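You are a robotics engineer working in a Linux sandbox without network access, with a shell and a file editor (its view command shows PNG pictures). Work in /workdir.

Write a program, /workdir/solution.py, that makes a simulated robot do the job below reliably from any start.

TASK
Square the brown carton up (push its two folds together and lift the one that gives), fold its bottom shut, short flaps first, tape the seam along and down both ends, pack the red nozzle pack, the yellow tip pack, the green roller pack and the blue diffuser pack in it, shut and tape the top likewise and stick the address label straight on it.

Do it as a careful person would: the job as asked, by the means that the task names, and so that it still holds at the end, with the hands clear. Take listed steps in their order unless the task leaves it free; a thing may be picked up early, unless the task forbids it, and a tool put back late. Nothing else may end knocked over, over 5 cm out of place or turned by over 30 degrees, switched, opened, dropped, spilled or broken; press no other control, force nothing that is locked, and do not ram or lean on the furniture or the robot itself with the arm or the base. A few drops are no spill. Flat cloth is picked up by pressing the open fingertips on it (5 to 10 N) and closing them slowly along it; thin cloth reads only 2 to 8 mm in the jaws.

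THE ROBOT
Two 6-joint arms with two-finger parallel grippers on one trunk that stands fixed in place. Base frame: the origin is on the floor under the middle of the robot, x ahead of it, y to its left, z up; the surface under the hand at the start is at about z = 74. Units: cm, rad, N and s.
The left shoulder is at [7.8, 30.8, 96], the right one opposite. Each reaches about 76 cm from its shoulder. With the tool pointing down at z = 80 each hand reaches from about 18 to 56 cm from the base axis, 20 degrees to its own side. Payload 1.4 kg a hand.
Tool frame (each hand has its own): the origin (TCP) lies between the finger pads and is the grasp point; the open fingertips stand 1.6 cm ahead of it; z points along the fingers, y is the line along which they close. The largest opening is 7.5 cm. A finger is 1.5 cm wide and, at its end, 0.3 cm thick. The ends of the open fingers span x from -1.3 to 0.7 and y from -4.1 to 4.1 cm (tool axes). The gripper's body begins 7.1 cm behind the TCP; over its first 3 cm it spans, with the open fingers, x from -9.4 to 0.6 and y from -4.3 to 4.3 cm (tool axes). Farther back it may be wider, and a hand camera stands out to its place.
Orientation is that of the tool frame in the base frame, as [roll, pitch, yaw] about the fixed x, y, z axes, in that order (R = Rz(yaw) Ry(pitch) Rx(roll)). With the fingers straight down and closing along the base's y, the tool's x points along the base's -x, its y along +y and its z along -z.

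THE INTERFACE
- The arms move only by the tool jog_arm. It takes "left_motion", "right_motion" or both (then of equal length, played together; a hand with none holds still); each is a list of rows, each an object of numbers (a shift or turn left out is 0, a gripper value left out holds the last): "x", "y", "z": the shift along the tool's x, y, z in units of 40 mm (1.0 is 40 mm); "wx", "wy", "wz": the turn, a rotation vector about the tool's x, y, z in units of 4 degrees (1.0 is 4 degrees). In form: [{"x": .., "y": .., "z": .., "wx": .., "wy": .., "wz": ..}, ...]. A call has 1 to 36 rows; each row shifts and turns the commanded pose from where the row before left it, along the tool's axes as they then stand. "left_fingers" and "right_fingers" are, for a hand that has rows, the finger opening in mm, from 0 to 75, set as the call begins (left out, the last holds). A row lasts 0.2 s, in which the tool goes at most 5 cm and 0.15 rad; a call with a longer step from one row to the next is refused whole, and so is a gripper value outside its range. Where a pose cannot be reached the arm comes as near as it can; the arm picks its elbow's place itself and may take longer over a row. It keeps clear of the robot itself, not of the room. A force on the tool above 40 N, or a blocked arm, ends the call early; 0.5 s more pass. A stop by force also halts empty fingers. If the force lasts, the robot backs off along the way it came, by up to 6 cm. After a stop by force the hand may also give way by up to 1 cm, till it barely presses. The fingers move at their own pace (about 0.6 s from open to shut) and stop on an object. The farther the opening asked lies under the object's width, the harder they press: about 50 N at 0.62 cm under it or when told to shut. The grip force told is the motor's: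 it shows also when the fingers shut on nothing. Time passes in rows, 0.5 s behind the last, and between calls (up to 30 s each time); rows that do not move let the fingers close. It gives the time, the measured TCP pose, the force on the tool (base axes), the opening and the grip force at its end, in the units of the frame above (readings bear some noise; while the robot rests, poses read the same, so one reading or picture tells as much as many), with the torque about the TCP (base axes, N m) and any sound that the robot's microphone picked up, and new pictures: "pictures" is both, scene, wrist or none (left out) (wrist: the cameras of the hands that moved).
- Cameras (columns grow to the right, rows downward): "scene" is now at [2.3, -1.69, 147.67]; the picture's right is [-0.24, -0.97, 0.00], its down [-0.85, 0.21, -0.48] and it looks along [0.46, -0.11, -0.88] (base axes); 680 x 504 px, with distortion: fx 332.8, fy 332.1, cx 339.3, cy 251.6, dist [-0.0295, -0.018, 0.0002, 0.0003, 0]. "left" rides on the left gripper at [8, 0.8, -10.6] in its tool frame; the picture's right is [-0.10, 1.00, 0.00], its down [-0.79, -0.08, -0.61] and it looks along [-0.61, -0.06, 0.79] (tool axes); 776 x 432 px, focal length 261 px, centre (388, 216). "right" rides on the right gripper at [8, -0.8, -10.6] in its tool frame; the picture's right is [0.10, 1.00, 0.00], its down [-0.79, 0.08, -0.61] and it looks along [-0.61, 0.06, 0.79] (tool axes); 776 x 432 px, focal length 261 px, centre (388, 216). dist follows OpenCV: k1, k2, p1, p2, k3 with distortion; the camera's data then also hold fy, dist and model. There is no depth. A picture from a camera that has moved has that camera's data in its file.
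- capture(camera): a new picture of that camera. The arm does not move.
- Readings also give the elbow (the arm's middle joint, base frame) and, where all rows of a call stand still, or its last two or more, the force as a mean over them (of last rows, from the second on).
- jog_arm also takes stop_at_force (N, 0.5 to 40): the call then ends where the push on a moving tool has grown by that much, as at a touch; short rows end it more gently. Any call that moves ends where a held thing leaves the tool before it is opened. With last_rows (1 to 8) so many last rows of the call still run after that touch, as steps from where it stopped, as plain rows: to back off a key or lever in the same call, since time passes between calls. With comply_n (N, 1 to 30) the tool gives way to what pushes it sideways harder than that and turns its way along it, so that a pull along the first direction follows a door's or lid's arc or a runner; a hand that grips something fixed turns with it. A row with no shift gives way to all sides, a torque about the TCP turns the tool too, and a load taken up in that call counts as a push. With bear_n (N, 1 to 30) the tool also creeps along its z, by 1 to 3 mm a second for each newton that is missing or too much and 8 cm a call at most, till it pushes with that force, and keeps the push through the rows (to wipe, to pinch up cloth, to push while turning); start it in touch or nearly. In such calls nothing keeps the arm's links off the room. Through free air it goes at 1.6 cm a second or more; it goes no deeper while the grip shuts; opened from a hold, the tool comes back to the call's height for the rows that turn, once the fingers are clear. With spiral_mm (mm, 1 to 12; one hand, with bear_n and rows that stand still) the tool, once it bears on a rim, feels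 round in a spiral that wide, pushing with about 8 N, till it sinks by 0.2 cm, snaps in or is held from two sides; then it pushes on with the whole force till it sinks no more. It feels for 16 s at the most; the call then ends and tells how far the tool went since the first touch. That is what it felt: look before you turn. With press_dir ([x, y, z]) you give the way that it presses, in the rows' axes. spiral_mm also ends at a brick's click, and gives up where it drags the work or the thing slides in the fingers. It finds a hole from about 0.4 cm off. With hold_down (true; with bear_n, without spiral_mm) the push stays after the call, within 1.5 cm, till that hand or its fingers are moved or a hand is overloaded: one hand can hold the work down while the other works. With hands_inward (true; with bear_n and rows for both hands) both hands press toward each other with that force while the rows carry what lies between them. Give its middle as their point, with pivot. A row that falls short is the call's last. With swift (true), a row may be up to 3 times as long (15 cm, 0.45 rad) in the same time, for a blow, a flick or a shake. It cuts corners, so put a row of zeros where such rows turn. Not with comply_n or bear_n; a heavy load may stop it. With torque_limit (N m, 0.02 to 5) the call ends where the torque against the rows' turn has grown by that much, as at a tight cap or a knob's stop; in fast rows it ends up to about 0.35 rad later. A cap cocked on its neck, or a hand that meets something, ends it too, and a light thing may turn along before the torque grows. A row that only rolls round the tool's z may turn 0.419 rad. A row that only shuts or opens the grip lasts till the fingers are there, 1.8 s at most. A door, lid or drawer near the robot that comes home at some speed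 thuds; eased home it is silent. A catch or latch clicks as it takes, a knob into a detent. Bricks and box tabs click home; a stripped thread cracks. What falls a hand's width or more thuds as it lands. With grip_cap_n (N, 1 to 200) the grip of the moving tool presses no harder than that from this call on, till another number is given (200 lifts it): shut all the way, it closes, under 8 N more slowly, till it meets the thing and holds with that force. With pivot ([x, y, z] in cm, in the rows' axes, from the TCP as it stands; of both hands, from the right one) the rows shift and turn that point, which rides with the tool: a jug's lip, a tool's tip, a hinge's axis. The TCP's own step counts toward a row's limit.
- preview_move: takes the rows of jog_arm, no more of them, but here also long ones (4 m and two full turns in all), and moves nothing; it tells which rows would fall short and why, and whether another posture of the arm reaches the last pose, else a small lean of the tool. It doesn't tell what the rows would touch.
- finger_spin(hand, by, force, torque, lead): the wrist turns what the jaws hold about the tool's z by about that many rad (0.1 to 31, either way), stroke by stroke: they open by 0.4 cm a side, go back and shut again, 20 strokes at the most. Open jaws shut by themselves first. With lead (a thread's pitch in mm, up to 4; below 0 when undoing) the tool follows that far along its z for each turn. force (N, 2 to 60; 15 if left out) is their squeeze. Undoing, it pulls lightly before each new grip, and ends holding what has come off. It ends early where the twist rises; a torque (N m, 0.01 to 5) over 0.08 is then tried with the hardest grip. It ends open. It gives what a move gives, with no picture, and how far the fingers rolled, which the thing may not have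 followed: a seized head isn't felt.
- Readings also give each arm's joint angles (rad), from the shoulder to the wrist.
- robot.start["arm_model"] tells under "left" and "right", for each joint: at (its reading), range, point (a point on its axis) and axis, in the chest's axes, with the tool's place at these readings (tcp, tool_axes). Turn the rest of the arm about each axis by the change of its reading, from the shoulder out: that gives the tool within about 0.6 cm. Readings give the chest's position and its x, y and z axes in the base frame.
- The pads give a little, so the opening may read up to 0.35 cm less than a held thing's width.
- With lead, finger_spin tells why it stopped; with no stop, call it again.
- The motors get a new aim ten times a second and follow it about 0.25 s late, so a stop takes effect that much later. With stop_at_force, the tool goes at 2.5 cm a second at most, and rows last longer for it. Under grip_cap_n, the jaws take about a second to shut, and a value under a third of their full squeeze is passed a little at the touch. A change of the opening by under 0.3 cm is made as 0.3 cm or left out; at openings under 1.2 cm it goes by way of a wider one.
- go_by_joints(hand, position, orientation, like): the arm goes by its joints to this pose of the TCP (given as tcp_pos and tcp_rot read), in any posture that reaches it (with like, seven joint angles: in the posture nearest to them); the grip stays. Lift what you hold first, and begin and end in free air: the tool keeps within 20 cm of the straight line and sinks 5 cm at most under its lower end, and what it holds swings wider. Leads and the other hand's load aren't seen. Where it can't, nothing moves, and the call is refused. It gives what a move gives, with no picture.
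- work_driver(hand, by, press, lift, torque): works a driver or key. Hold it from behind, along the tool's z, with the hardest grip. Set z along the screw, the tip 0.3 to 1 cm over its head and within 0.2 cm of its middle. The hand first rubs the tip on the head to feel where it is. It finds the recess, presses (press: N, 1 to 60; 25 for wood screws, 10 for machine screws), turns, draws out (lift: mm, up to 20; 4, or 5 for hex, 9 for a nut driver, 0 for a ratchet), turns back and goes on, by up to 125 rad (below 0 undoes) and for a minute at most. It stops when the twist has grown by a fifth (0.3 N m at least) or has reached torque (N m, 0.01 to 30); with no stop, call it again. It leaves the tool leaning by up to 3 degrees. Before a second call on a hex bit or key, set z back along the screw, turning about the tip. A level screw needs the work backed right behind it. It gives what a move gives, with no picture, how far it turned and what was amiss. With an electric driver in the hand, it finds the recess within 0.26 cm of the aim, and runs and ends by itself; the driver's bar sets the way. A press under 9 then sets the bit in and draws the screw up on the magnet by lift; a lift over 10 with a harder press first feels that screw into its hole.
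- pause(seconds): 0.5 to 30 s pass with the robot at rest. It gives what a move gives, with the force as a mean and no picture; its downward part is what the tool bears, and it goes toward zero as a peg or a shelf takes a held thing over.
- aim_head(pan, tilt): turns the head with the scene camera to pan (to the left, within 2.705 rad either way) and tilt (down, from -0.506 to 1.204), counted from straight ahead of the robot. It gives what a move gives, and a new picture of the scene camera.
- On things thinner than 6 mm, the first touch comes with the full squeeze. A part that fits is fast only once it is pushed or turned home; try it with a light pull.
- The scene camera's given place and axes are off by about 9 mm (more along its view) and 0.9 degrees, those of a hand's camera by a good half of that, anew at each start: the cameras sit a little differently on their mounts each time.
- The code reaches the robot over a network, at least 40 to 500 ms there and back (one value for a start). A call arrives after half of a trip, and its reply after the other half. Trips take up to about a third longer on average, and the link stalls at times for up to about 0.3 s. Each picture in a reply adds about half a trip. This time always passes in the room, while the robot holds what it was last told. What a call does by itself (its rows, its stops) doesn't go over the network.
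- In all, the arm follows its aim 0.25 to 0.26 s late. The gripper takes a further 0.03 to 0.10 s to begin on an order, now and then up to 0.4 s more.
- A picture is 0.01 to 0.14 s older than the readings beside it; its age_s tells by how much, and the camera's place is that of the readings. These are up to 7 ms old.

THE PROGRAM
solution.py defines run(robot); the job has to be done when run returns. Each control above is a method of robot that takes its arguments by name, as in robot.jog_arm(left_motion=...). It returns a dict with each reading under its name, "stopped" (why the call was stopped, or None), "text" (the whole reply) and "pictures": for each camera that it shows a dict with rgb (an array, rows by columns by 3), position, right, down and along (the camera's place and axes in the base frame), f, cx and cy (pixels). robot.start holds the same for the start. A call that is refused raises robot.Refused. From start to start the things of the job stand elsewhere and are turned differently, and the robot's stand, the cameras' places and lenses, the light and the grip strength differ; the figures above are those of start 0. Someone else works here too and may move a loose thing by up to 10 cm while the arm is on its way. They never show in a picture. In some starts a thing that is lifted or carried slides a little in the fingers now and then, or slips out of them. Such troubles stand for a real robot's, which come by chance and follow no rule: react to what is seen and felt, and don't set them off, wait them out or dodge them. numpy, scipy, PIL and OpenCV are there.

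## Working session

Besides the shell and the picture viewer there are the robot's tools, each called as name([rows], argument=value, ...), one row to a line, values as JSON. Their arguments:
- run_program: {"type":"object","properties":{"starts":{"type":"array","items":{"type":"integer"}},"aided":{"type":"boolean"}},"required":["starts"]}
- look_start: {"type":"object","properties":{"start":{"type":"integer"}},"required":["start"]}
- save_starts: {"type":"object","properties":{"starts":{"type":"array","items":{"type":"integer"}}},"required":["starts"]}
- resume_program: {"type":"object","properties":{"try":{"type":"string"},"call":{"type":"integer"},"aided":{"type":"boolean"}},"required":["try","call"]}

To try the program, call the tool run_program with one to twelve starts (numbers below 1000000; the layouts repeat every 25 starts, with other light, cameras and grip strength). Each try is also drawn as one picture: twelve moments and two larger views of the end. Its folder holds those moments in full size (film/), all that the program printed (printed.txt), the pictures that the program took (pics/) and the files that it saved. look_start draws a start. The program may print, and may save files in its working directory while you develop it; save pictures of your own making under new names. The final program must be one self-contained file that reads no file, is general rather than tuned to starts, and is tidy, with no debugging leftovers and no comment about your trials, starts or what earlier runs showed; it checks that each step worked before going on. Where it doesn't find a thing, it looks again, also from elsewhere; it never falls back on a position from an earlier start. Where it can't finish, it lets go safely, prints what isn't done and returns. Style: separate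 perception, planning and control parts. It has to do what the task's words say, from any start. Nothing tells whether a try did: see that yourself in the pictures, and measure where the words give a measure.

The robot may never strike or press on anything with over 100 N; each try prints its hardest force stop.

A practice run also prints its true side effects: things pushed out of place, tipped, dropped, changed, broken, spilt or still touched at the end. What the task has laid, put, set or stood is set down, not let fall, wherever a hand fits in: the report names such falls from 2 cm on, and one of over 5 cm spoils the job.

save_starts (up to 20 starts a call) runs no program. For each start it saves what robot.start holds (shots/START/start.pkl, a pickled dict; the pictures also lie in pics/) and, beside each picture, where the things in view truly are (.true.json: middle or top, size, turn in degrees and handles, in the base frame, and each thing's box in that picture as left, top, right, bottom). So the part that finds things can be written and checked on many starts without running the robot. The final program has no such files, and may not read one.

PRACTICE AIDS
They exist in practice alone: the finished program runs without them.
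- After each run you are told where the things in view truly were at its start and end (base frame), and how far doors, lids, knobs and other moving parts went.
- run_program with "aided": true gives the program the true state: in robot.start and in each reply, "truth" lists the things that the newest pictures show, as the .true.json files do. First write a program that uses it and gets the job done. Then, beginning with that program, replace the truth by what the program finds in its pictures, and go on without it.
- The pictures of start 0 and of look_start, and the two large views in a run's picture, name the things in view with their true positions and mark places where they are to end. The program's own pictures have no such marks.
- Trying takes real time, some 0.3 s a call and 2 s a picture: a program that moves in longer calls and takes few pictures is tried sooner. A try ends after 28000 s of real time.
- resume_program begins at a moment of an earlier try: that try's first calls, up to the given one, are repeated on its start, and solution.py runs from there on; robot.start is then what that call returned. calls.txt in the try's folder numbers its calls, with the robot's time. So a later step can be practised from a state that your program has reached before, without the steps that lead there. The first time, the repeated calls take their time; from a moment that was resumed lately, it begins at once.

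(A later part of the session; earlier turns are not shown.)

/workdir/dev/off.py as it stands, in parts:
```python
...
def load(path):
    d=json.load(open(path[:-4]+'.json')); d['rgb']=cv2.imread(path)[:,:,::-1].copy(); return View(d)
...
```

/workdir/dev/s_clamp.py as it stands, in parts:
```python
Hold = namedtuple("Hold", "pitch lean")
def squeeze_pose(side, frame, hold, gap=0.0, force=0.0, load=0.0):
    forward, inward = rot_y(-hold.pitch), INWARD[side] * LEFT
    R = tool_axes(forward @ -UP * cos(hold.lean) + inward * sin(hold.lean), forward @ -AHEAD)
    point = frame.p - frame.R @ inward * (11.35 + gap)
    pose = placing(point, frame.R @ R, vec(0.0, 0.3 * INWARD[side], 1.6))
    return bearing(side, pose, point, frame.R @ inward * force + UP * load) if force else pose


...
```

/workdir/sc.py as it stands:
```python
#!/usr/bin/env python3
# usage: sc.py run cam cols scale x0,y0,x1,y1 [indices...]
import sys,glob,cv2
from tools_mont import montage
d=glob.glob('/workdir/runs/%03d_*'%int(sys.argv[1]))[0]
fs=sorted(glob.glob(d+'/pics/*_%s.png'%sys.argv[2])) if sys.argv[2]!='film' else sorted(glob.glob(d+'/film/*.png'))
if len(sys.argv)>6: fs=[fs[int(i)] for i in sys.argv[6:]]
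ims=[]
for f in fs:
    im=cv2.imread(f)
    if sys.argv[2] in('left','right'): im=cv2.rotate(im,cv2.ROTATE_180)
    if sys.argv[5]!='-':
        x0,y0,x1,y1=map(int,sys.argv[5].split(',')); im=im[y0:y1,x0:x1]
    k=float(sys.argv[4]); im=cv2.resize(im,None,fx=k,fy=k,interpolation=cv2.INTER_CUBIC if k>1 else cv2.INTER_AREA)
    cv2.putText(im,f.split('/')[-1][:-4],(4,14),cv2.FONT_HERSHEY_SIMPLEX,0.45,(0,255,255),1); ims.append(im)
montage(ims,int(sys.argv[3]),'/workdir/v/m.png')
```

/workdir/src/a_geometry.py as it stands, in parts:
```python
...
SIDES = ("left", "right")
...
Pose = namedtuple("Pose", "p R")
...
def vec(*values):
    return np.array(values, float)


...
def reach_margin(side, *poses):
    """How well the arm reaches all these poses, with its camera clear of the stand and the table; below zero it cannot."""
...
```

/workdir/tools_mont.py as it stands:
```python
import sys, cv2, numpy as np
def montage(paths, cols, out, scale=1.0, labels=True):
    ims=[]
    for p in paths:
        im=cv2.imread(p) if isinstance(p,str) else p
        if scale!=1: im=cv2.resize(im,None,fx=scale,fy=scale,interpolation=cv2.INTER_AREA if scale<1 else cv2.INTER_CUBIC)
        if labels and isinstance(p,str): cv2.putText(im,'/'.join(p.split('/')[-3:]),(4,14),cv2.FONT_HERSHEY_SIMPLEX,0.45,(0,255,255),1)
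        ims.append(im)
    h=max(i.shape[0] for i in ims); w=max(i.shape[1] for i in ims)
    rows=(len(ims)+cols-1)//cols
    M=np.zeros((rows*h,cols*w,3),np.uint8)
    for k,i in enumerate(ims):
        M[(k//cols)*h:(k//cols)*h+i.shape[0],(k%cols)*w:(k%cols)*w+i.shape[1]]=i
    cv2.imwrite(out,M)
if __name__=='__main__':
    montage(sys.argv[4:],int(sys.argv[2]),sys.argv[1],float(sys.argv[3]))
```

View /workdir/v/m.png

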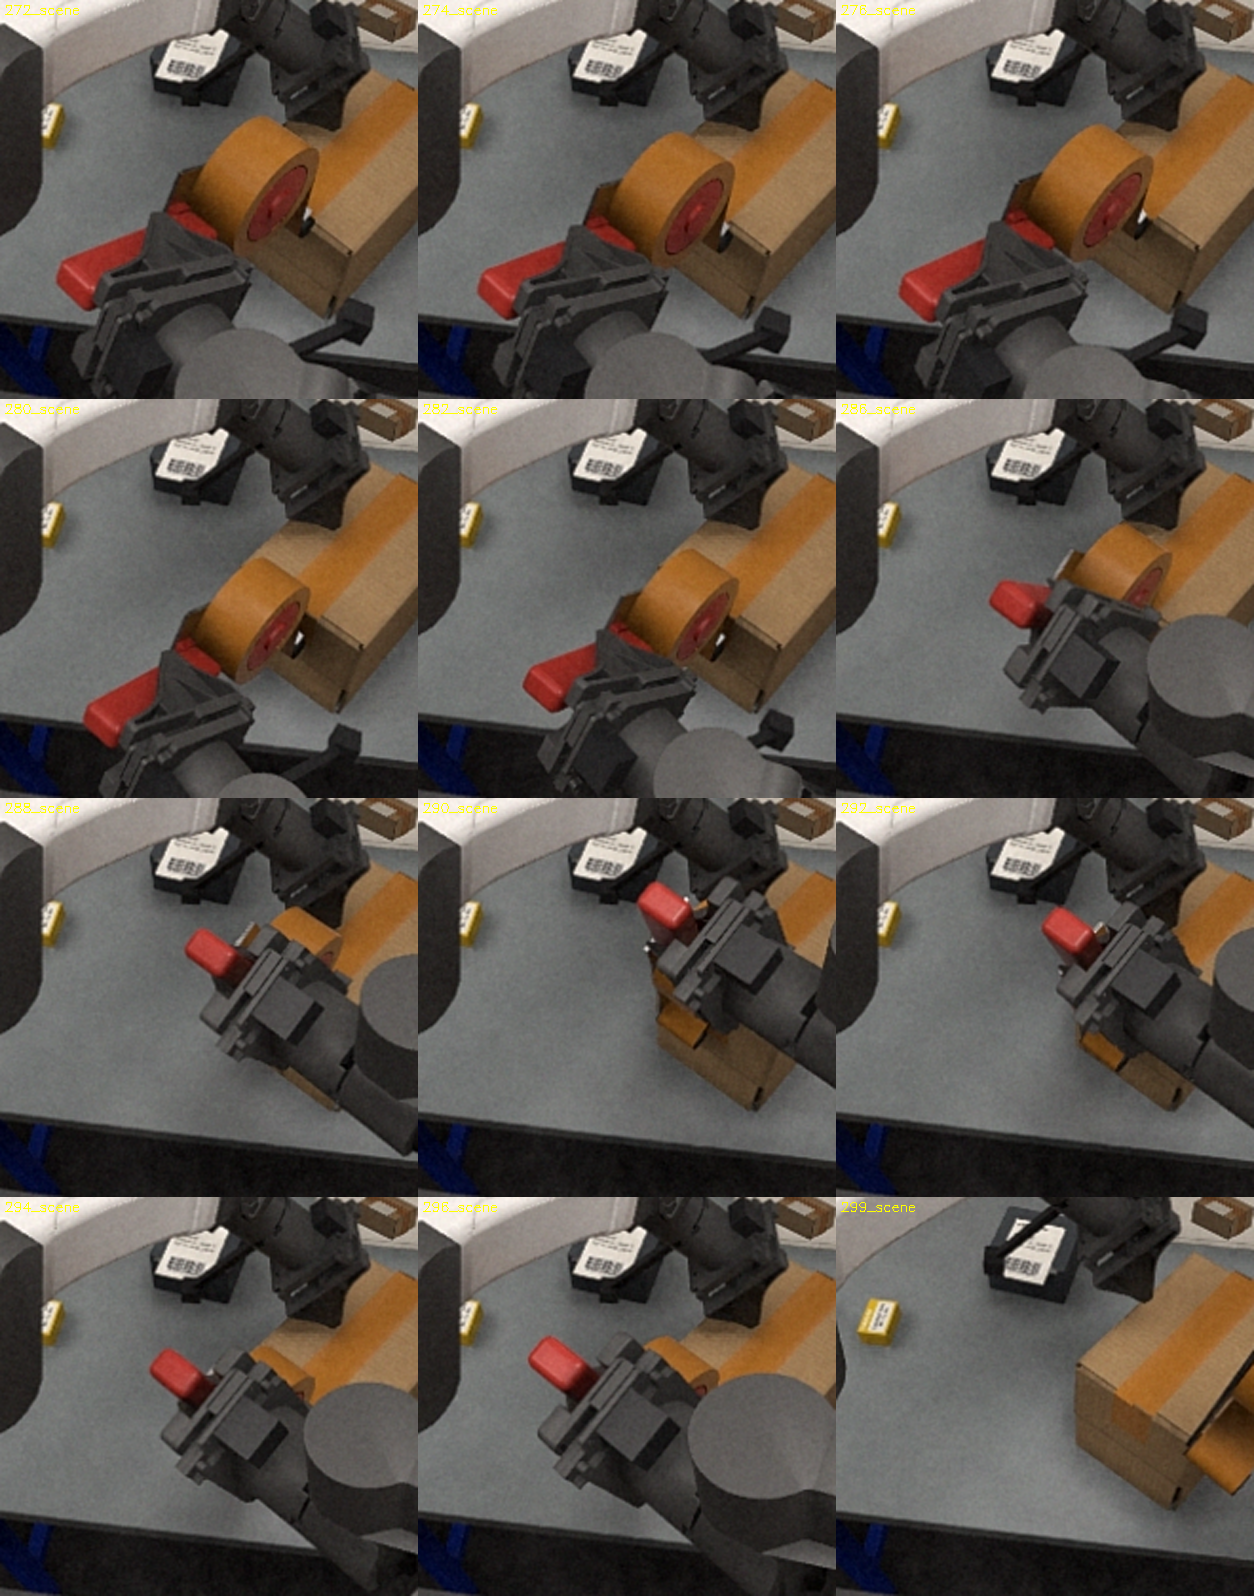

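```bash
cd /workdir && ./sc.py 65 scene 2 5 320,200,460,350 -1 -6 && python3 - <<'E'
import pickle
log=pickle.load(open('runs/065_start5/log.pkl','rb'))
for n,a,x in log:
    print(n,[k for k in x if not k.startswith(('left','right'))][3:],[l for l in x['text'].split('\n') if not l.startswith(('left','right','chest','head','time'))])
E
```

```text
3 ['chest position', 'chest axes', 'head pan, tilt', 'truth'] []
4 ['chest position', 'chest axes', 'head pan, tilt', 'truth'] []
5 ['chest position', 'chest axes', 'head pan, tilt', 'truth'] []
6 ['chest position', 'chest axes', 'head pan, tilt', 'truth'] []
7 ['chest position', 'chest axes', 'head pan, tilt', 'heard', 'truth'] ['heard: rip']
9 ['chest position', 'chest axes', 'head pan, tilt', 'truth'] []
11 ['chest position', 'chest axes', 'head pan, tilt', 'truth'] []
13 ['chest position', 'chest axes', 'head pan, tilt', 'truth'] []
15 ['chest position', 'chest axes', 'head pan, tilt', 'heard', 'truth'] ['heard: rip']
17 ['chest position', 'chest axes', 'head pan, tilt', 'heard', 'truth'] ['heard: rip']
19 ['chest position', 'chest axes', 'head pan, tilt', 'heard', 'truth'] ['heard: rip']
21 ['chest position', 'chest axes', 'head pan, tilt', 'truth'] []
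23 ['chest position', 'chest axes', 'head pan, tilt', 'truth'] []
25 ['chest position', 'chest axes', 'head pan, tilt', 'heard', 'truth'] ['heard: snap']
27 ['chest position', 'chest axes', 'head pan, tilt', 'truth'] []
29 ['chest position', 'chest axes', 'head pan, tilt', 'truth'] []
31 ['chest position', 'chest axes', 'head pan, tilt', 'truth'] []
33 ['chest position', 'chest axes', 'head pan, tilt', 'truth'] []
35 ['chest position', 'chest axes', 'head pan, tilt', 'truth'] []
37 ['chest position', 'chest axes', 'head pan, tilt', 'truth'] []
38 ['chest position', 'chest axes', 'head pan, tilt', 'truth'] []
```

View /workdir/v/m.png

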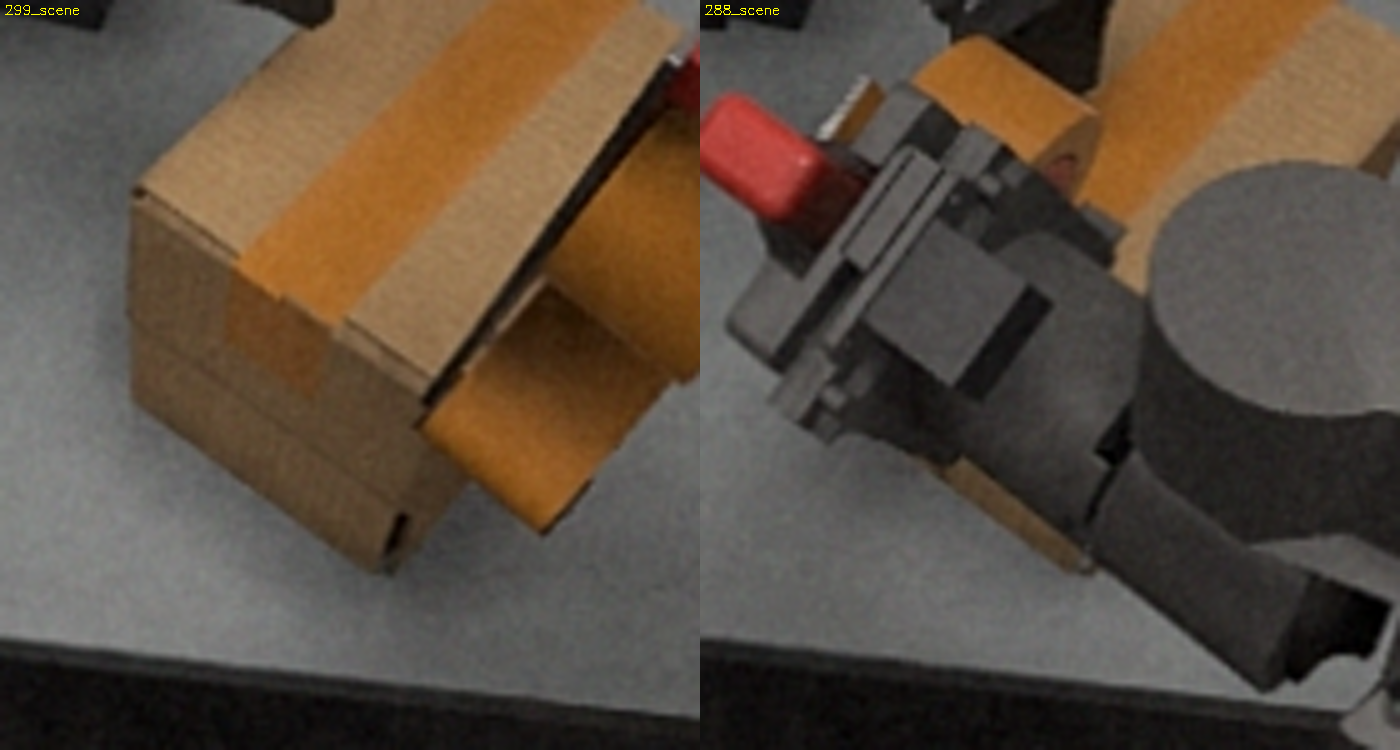

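```bash
cd /workdir && cat > dev/reach6.py <<'E'
exec(open('/workdir/src/a_geometry.py').read()); exec(open('/workdir/src/c_planning.py').read()); exec(open('/workdir/dev/s_clamp.py').read())
import itertools
for z in (81.7,86.6,89.5):
  for y in (-3,-12):
    for x in (36,40,44,48,52):
        out=[]
        for s in SIDES:
            for lean in (30,45,60):
                ok=[p for p in range(-60,130,5) if reach_margin(s,*[squeeze_pose(s,Pose(vec(x,y,z),np.eye(3)),Hold(p,lean),g,F) for g,F in ((0,9),(0,0),(2.5,0))])>0.02]
                out.append('%s%d:%4d..%3d'%(s[0],lean,ok[0],ok[-1]) if ok else '%s%d:    -    '%(s[0],lean))
        print(z,y,x,'  '.join(out))
E
python3 dev/reach6.py; cat dev/s_pinch.py dev/e10.py
```

```text
81.7 -3 36 l30: -40.. 65  l45: -45.. 60  l60: -55.. 55  r30: -35.. 65  r45: -40.. 60  r60: -45.. 55
81.7 -3 40 l30: -30.. 65  l45: -40.. 60  l60: -45.. 55  r30: -30.. 65  r45: -35.. 60  r60: -35.. 55
81.7 -3 44 l30: -25.. 65  l45: -30.. 60  l60: -35.. 55  r30: -20.. 65  r45: -25.. 60  r60: -25.. 55
81.7 -3 48 l30: -15.. 65  l45: -20.. 60  l60: -25.. 55  r30: -15.. 65  r45: -15.. 60  r60: -15.. 55
81.7 -3 52 l30:   0.. 65  l45:  -5.. 60  l60: -10.. 55  r30:  -5.. 65  r45:  -5.. 60  r60:  -5.. 55
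81.7 -12 36 l30: -40.. 65  l45: -55.. 60  l60: -60.. 55  r30: -30.. 65  r45: -30.. 60  r60: -25.. 55
81.7 -12 40 l30: -30.. 65  l45: -45.. 60  l60: -60.. 55  r30: -25.. 65  r45: -25.. 60  r60: -20.. 55
81.7 -12 44 l30: -20.. 65  l45: -30.. 60  l60: -50.. 55  r30: -15.. 65  r45: -15.. 60  r60: -10.. 55
81.7 -12 48 l30:  -5.. 65  l45: -15.. 60  l60: -30.. 55  r30: -10.. 65  r45: -10.. 60  r60:   0.. 55
81.7 -12 52 l30:   5.. 65  l45:  -5.. 60  l60: -15.. 55  r30:   0.. 65  r45:   0.. 60  r60:  10.. 55
86.6 -3 36 l30: -35.. 75  l45: -40.. 70  l60: -50.. 70  r30: -30.. 65  r45: -35.. 70  r60: -40.. 75
86.6 -3 40 l30: -25.. 75  l45: -35.. 75  l60: -40.. 75  r30: -25.. 75  r45: -30.. 75  r60: -30.. 80
86.6 -3 44 l30: -20.. 80  l45: -25.. 80  l60: -35.. 80  r30: -15.. 75  r45: -20.. 80  r60: -20.. 80
86.6 -3 48 l30: -10.. 80  l45: -15.. 80  l60: -25.. 85  r30: -10.. 80  r45: -10.. 80  r60: -15.. 85
86.6 -3 52 l30:   0.. 85  l45:  -5.. 85  l60: -10.. 90  r30:   0.. 85  r45:  -5.. 85  r60:  -5.. 90
86.6 -12 36 l30: -35.. 80  l45: -50.. 75  l60: -60.. 70  r30: -25.. 65  r45: -25.. 75  r60: -20.. 80
86.6 -12 40 l30: -25.. 80  l45: -40.. 80  l60: -55.. 80  r30: -20.. 75  r45: -15.. 80  r60: -10.. 85
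86.6 -12 44 l30: -15.. 80  l45: -30.. 80  l60: -45.. 85  r30: -10.. 80  r45: -10.. 80  r60:  -5.. 85
86.6 -12 48 l30:  -5.. 85  l45: -15.. 85  l60: -30.. 90  r30:  -5.. 80  r45:  -5.. 85  r60:   5.. 85
86.6 -12 52 l30:   5.. 90  l45:   0.. 90  l60: -15.. 95  r30:   0.. 85  r45:   5.. 85  r60:  10.. 90
89.5 -3 36 l30: -30.. 80  l45: -40.. 80  l60: -45.. 80  r30: -25.. 70  r45: -30.. 80  r60: -35.. 80
89.5 -3 40 l30: -25.. 80  l45: -30.. 80  l60: -40.. 80  r30: -20.. 80  r45: -25.. 80  r60: -25.. 85
89.5 -3 44 l30: -15.. 80  l45: -20.. 85  l60: -30.. 85  r30: -15.. 80  r45: -15.. 85  r60: -20.. 85
89.5 -3 48 l30:  -5.. 85  l45: -15.. 85  l60: -20.. 90  r30:  -5.. 85  r45: -10.. 85  r60: -10.. 90
89.5 -3 52 l30:   5.. 90  l45:  -5.. 90  l60: -10.. 95  r30:   0.. 85  r45:   0.. 90  r60:   0.. 95
89.5 -12 36 l30: -30.. 80  l45: -45.. 80  l60: -60.. 80  r30: -20.. 70  r45: -20.. 80  r60: -10.. 80
89.5 -12 40 l30: -25.. 85  l45: -35.. 85  l60: -55.. 85  r30: -15.. 80  r45: -15.. 85  r60:  -5.. 85
89.5 -12 44 l30: -15.. 85  l45: -25.. 85  l60: -45.. 90  r30: -10.. 80  r45:  -5.. 85  r60:   0.. 85
89.5 -12 48 l30:   0.. 90  l45: -15.. 90  l60: -30.. 95  r30:   0.. 85  r45:   0.. 85  r60:   5.. 90
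89.5 -12 52 l30:  10.. 90  l45:   0.. 95  l60: -10..100  r30:   5.. 85  r45:   5.. 90  r60:  15.. 90


PINCH = vec(-10.7, 11.15, 1.5)


def tube_at(edge, yaw, turn):
    """Pose of the tube that rests on its far lower edge, turned up by so much."""
    R = rot_z(yaw) @ rot_y(turn)
    return Pose(edge - R @ vec(12.55, 0, -7.85), R)


def pinch(side, tube, pitch, back=0.0):
    R = tube.R @ pointing(pitch - 7 * back)
    return Pose(tube.p + tube.R @ (PINCH * vec(1, -INWARD[side], 1) + vec(-0.9, 0, 0.5) * back), R)


def carton_line(r, tag):
    c = r.T['brown carton']
    print(r.n, tag, c['centre'], c['yaw'], c['tilt'], 'th', r.T['left wall']['now'], ' '.join('%s=%.0f' % (k[0] + k.split()[1][0].upper(), r.T[k]['now']) for k in sorted(r.T) if 'flap' in k and abs(r.T[k]['now']) > 1.5),
          *[(r.pose(s).p.round(1), r.opening(s), r.force(s).round(0)) for s in SIDES] if 0 else [x for s in SIDES for x in (r.pose(s).p.round(1), r.opening(s), r.force(s).round(0))])


def pinch_roll(r, C, yaw, E, eyaw):
    start = Pose(C, rot_z(yaw))
    def way(t, turn):
        tube = tube_at(vec(0, 0, TABLE), yaw + (eyaw - yaw) * t, turn)
        a = start.p + start.R @ (PINCH * (1, 0, 1))
        last = tube_at(E - rot_z(eyaw) @ vec(7.85, 0, 0), eyaw, end)
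        b = last.p + last.R @ (PINCH * (1, 0, 1))
        here = tube.p + tube.R @ (PINCH * (1, 0, 1))
        d = a + (b - a) * t - here; d[2] = 0.8 * math.sin(math.pi * t) ** 0.5 if 0 < t < 1 else 0
        return shifted(tube, d)
    for end in range(90, 50, -2):
        path = [way(t, end * t) for t in np.linspace(0, 1, 13)]
        P = {s: max((reach_margin(s, *[pinch(s, k, p) for k in path], pinch(s, start, p, 4.5)), p) for p in range(55, 86)) for s in SIDES}
        if min(P[s][0] for s in SIDES) > 0.02: break
    print(end, P)
    at = lambda tube, back=0: {s: pinch(s, tube, P[s][1], back) for s in SIDES}
    for s in SIDES:
        r.travel(s, at(start, 4.5)[s], r.blocks() + [block(C, yaw, (25.1, 23.5, 15.7))], 5.0)
    r.move(at(start), step=1.5); r.settle(at(start)); r.snap(show=False); carton_line(r, 'at')
    r.move(at(start), fingers={'left': 0, 'right': 0}, wait=4); carton_line(r, 'shut')
    for a in range(1, 13, 3):
        r.move(seq([at(k) for k in path[a:a + 3]]), step=1.5, turn=4); r.snap(show=False); carton_line(r, a)
    r.move(at(path[-1]), fingers={'left': 4, 'right': 4}, wait=6); r.snap(show=False); carton_line(r, 'open')
def run(robot):
    r = Rig(robot)
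    r.note(robot.start); r.snap()
    r.quiet=True
    GAP=0.5
    OL=A(0,0.3,1.6); OR=A(0,-GAP/2-0.3,1.6)
    tipof=lambda s: r.pose(s)[0]+r.pose(s)[1]@(OL if s=='left' else OR)
    c = r.T['brown carton']; C0=A(*c['centre']); C0[2]=74; Rc=rot_z(c['yaw']+90)
    W=lambda x,y,z: C0+Rc@A(x,y,z)
    RL=lambda roll: Rc@rot_z(25)@rot([1,0,0],-roll)@pitched(0,0); RR=Rc@rot_z(-25)@rot([1,0,0],40)@pitched(0,0)
    L=lambda p,roll=28: tip(p,RL(roll),OL); Rt=lambda p: tip(p,RR,OR)
    travel(r,left=L(W(-0.5,13.3,6)), right=Rt(W(-0.5,-29,6)), grip=dict(left=0,right=GAP*10))
    r.go(left=L(W(-.5,13.3,2)), right=Rt(W(-.5,-29,2)), step=1.5)
    r.go(left=L(W(-.5,13.3,-1.3)), right=Rt(W(-.5,-29,-1.3)), step=0.5)
    zl=tipof('left')[2]-74; zr=tipof('right')[2]-74
    r.go(left=L(W(-.5,13.3,zl+.4)), right=Rt(W(-.5,-29,zr+.3)), step=1.5)
    r.go(left=L(W(-.5,10.8,zl+.2)), right=Rt(W(-.5,-25.3,zr+.1)), step=1.0)
    a,c=tipof('left'),tipof('right')
    a[2]=74+zl; c[2]=74+zr
    d=Rc@A(0,1,0)
    def show(tag,cc):
        x=r.snap(show=False); t=r.T['brown carton']
        print('  #',r.n,tag,'lw',r.T['left wall']['now'],r.T['back wall']['now'],'tilt',t['tilt'],Rc.T@(A(*t['centre'])-C0),t['yaw'],'L',Rc.T@(tipof('left')-a),r.last['left_contact_force'],'R',Rc.T@(tipof('right')-cc),r.last['right_contact_force'],r.last['stopped'])
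    for F,up in ((4,0),(7,1.5),(10,3),(13,4),(16,4.5),(19,4.5)):
        cc=c+UP*up
        r.go(left=loaded('left',L(a),[(a,d*F*0.7+UP*7)]),right=loaded('right',Rt(cc),[(cc,-d*F+UP*(F*up/37+(up==0)*2))]), step=0.8,turn=2)
        show(F,cc)
        if r.T['left wall']['now']>10 or r.last['stopped']: break
    def arc(th,rad=15):
        t=math.radians(th); return c+d*(15-rad*math.cos(t))+UP*(rad*math.sin(t)-0.5)
    def at(th,F,down=0):
        cc=arc(th); return loaded('right',Rt(cc),[(cc,unit(cc-a)*F+UP*down)])
    r.go(left=loaded('left',L(a),[(a,d*3+UP*7)]),right=[at(20,7),at(30,5)],step=1,turn=3); show(30,arc(30))
    r.go(left=[loaded('left',L(a,k),[(a,d*2+UP*6)]) for k in (28,32,36,40)],right=[at(t,3) for t in (40,50,60,70)],step=1.2,turn=3); show(70,arc(70))
    r.go(left=[loaded('left',L(a,k),[(a,d*2+UP*6)]) for k in (44,48,50)],right=[at(t,2) for t in (80,90,100)],step=1.2,turn=3); show(100,arc(100))
    r.go(right=[at(t,1.5,1) for t in (110,)],step=1.2,turn=3); show(110,arc(110))
    r.go(left=[L(a+d*k+UP*0.4,50) for k in (2,5,7)],right=[at(t,0.5,2) for t in (117,125,133)],step=1.2,turn=3); show(133,arc(133))
    r.go(right=[at(t,0,1) for t in (125,115,105)],step=1.2,turn=3); show(105,arc(105))
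    r.go(right=[Rt(arc(95,15.3)),Rt(arc(85,15.5)),Rt(arc(75,16)),Rt(arc(70,19))],step=1.2,turn=3); show(0,arc(70,19))
```

```bash
cd /workdir && cat dev/top.py dev/off.py dev/cam.py dev/list.py; python3 dev/list.py; ls v
```

```text
from off import *
ims=[]
def top(v,k=3):
    xs=np.arange(105,5,-1/k); ys=np.arange(55,-75,-1/k)
    Y,X=np.meshgrid(ys,xs); p=v.project(np.stack([X,Y,0*X+74],-1)).astype(np.float32)
    im=cv2.remap(v.rgb[:,:,::-1].copy(),p[...,0],p[...,1],cv2.INTER_LINEAR)
    for x in range(10,105,10):
        for y in range(-70,55,10): cv2.circle(im,(int((55-y)*k),int((105-x)*k)),2 if (y==0 or x==50) else 1,(255,255,0),-1)
    return im
if __name__=='__main__':
  for s in range(25):
    im=top(load(f'/workdir/shots/{s}/pics/000_scene.png')); cv2.putText(im,str(s),(4,18),0,0.6,(0,255,255),2); ims.append(im)
  montage(ims,5,'/workdir/v/m.png')
import sys,json,pickle,glob,os
sys.path.insert(0,'/workdir/dev'); sys.path.insert(0,'/workdir')
from kin import *
from tools_mont import montage
exec(open('/workdir/dev/cam.py').read())
np.set_printoptions(precision=2,suppress=True,linewidth=170)
def load(path):
    d=json.load(open(path[:-4]+'.json')); d['rgb']=cv2.imread(path)[:,:,::-1].copy(); return View(d)
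def truth(s):
    d={}
    for c in ['scene','right','left']:
        for t in json.load(open(f'/workdir/shots/{s}/pics/000_{c}.true.json'))['things']: d[t['name']]=t
    return d
def box_edges(c,size,yaw):
    R=rot_z(yaw); E=[]
    S=[np.array([a,b,cc]) for a in(-1,1) for b in (-1,1) for cc in (-1,1)]
    for i in range(8):
        for j in range(i):
            if np.abs(S[i]-S[j]).sum()==2: E.append([np.array(c)+R@(S[k]*np.array(size)/2) for k in (i,j)])
    return E
def draw(im,v,E,col=(0,255,0),k=1):
    for a,b in E:
        P=np.linspace(a,b,12); ok=((P-v.pos)@v.R[:,2])>1
        p=(v.project(P[ok])+0.5)*k-0.5
        if len(p)>1: cv2.polylines(im,[np.round(p*8).astype(np.int32)],False,col,1,cv2.LINE_AA,3)
def bgr(v,k=1):
    return cv2.resize(v.rgb[:,:,::-1].copy(),None,fx=k,fy=k,interpolation=cv2.INTER_CUBIC)
def rectify(v,origin,R,xr,yr,z,k=30):
    xs=np.arange(xr[0],xr[1],1/k); ys=np.arange(yr[1],yr[0],-1/k)
    X,Y=np.meshgrid(xs,ys); P=np.stack([X,Y,0*X],-1)@R.T+np.array([origin[0],origin[1],z])
    p=v.project(P).astype(np.float32)
    im=cv2.remap(v.rgb[:,:,::-1].copy(),p[...,0],p[...,1],cv2.INTER_CUBIC)
    for x in range(int(np.ceil(xr[0])),int(xr[1])+1):
        for y in range(int(np.ceil(yr[0])),int(yr[1])+1):
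            cv2.circle(im,(int((x-xr[0])*k),int((yr[1]-y)*k)),3 if x%5==0 and y%5==0 else 1,(255,255,0) if x or y else (255,0,255),-1)
    return im
class View:
    """One picture with its camera model."""

    def __init__(self, pic):
        self.rgb = np.asarray(pic["rgb"]) if "rgb" in pic else None
        self.pos = np.array(pic["position"], float)
        axes = np.column_stack([pic["right"], pic["down"], pic["along"]]).astype(float)
        self.R = Rot.from_matrix(axes).as_matrix()
        self.K = np.array([[pic["f"], 0, pic["cx"]], [0, pic.get("fy", pic["f"]), pic["cy"]], [0, 0, 1.0]])
        self.dist = np.array(pic.get("dist", np.zeros(5)), float)

    def project(self, pts):
        c = (np.asarray(pts, float) - self.pos) @ self.R
        z = np.maximum(c[..., 2], 1e-3)
        x, y = c[..., 0] / z, c[..., 1] / z
        k1, k2, p1, p2, k3 = self.dist
        r2 = np.minimum(x * x + y * y, 2.5)
        g = 1 + r2 * (k1 + r2 * (k2 + r2 * k3))
        xd = x * g + 2 * p1 * x * y + p2 * (r2 + 2 * x * x)
        yd = y * g + p1 * (r2 + 2 * y * y) + 2 * p2 * x * y
        return np.stack([self.K[0, 0] * xd + self.K[0, 2], self.K[1, 1] * yd + self.K[1, 2]], -1)

    def rays(self, px):
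        px = np.asarray(px, float)
        n = cv2.undistortPoints(px.reshape(-1, 1, 2), self.K, self.dist).reshape(-1, 2)
        return (np.column_stack([n, np.ones(len(n))]) @ self.R.T).reshape(px.shape[:-1] + (3,))

    def at_height(self, px, z):
        d = self.rays(px)
        return self.pos + d * ((z - self.pos[2]) / d[..., 2])[..., None]
from off import *
for s in range(25):
    T=truth(s); c=T['brown carton']; C0=np.array(c['centre']); Rc=rot_z(c['yaw']+90)
    out='%2d c(%.0f,%.0f) %4.0f '%(s,C0[0],C0[1],c['yaw']+90)
    for k in T:
        if 'pack' in k or 'label' in k or 'gun' in k or 'dispenser' in k:
            p=np.array(T[k]['centre']); 
            out+=' %s(%.0f,%.0f)'%(k[0] if 'pack' in k else k.split()[-1][:3],p[0],p[1])
            if 'pack' not in k: out+='%.0f'%T[k]['yaw']
    print(out)
 0 c(44,-23)   18  r(43,-4) y(39,8) g(62,5) b(54,15) lab(74,-7)-87
 1 c(52,-12)    0  r(39,6) y(55,20) g(54,3) b(39,28) lab(69,13)-90 fee(72,13)-90
 2 c(46,-16)   21  r(37,8) y(47,4) g(46,16) b(57,10) lab(68,3)-77
 3 c(39,-20)   10  r(55,-4) y(34,-1) g(42,-2) b(46,17) lab(67,5)-67
 4 c(41,-7)   -3  r(61,-1) y(42,14) g(31,12) b(47,25) lab(59,13)-90 fee(62,13)-90
 5 c(43,-13)   -6  r(39,21) y(34,10) g(51,9) b(48,26) lab(67,14)-99 gun(57,-42)15
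 6 c(44,-28)   15  r(40,-6) y(49,20) g(52,-3) b(58,7) lab(70,1)-124
 7 c(47,-26)   79  r(39,-2) y(37,19) g(52,21) b(46,9) lab(62,2)-108
 8 c(54,-21)  -14  r(50,2) y(42,15) g(67,19) b(41,5) lab(70,-2)-72
 9 c(49,-24)    2  r(43,-3) y(59,-2) g(70,-3) b(43,23) lab(58,15)-103
10 c(49,-13)    7  r(39,16) y(34,29) g(53,6) b(39,7) lab(53,20)-79
11 c(47,-24)   91  r(30,-8) y(51,9) g(33,4) b(41,6) lab(60,-2)-111
12 c(51,-15)   33  r(41,10) y(44,27) g(54,25) b(54,10) lab(74,4)-77
13 c(43,-13)   26  r(50,7) y(37,24) g(49,28) b(56,19) lab(68,6)-106
14 c(49,-19)   11  r(37,16) y(48,12) g(67,-15) b(35,-2) lab(66,7)-77
15 c(38,-25)   42  r(36,-4) y(31,18) g(40,6) b(44,15) lab(60,-5)-54 fee(62,-3)-54
16 c(49,-18)   21  r(50,4) y(44,15) g(68,2) b(56,16) lab(67,21)-104 fee(70,20)-104
17 c(52,-18)    0  r(43,24) y(62,0) g(54,17) b(69,-9) lab(69,8)-90
18 c(46,-6)    5  r(41,12) y(50,12) g(60,5) b(50,24) lab(72,15)-66 fee(74,16)-66
19 c(44,-10)    2  r(45,7) y(48,27) g(45,18) b(67,-4) lab(64,25)-81
20 c(52,-18)    0  r(40,14) y(58,22) g(47,4) b(50,23) lab(69,8)-90
21 c(46,-22)    0  r(39,-2) y(63,-8) g(42,19) b(53,15) lab(64,3)-90
22 c(33,-8)   12  r(31,12) y(42,14) g(49,24) b(35,36) lab(66,15)-113 fee(68,14)-113
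23 c(46,-28)    0  r(35,6) y(50,11) g(43,-11) b(62,-17) lab(64,-2)-90
24 c(41,-13)   25  r(44,15) y(34,21) g(43,5) b(46,24) lab(66,9)-51 fee(68,11)-51
a.png
b.png
m.png
m1.png
```

```bash
cd /workdir/dev && python3 top.py
```

```text
(no output)
```

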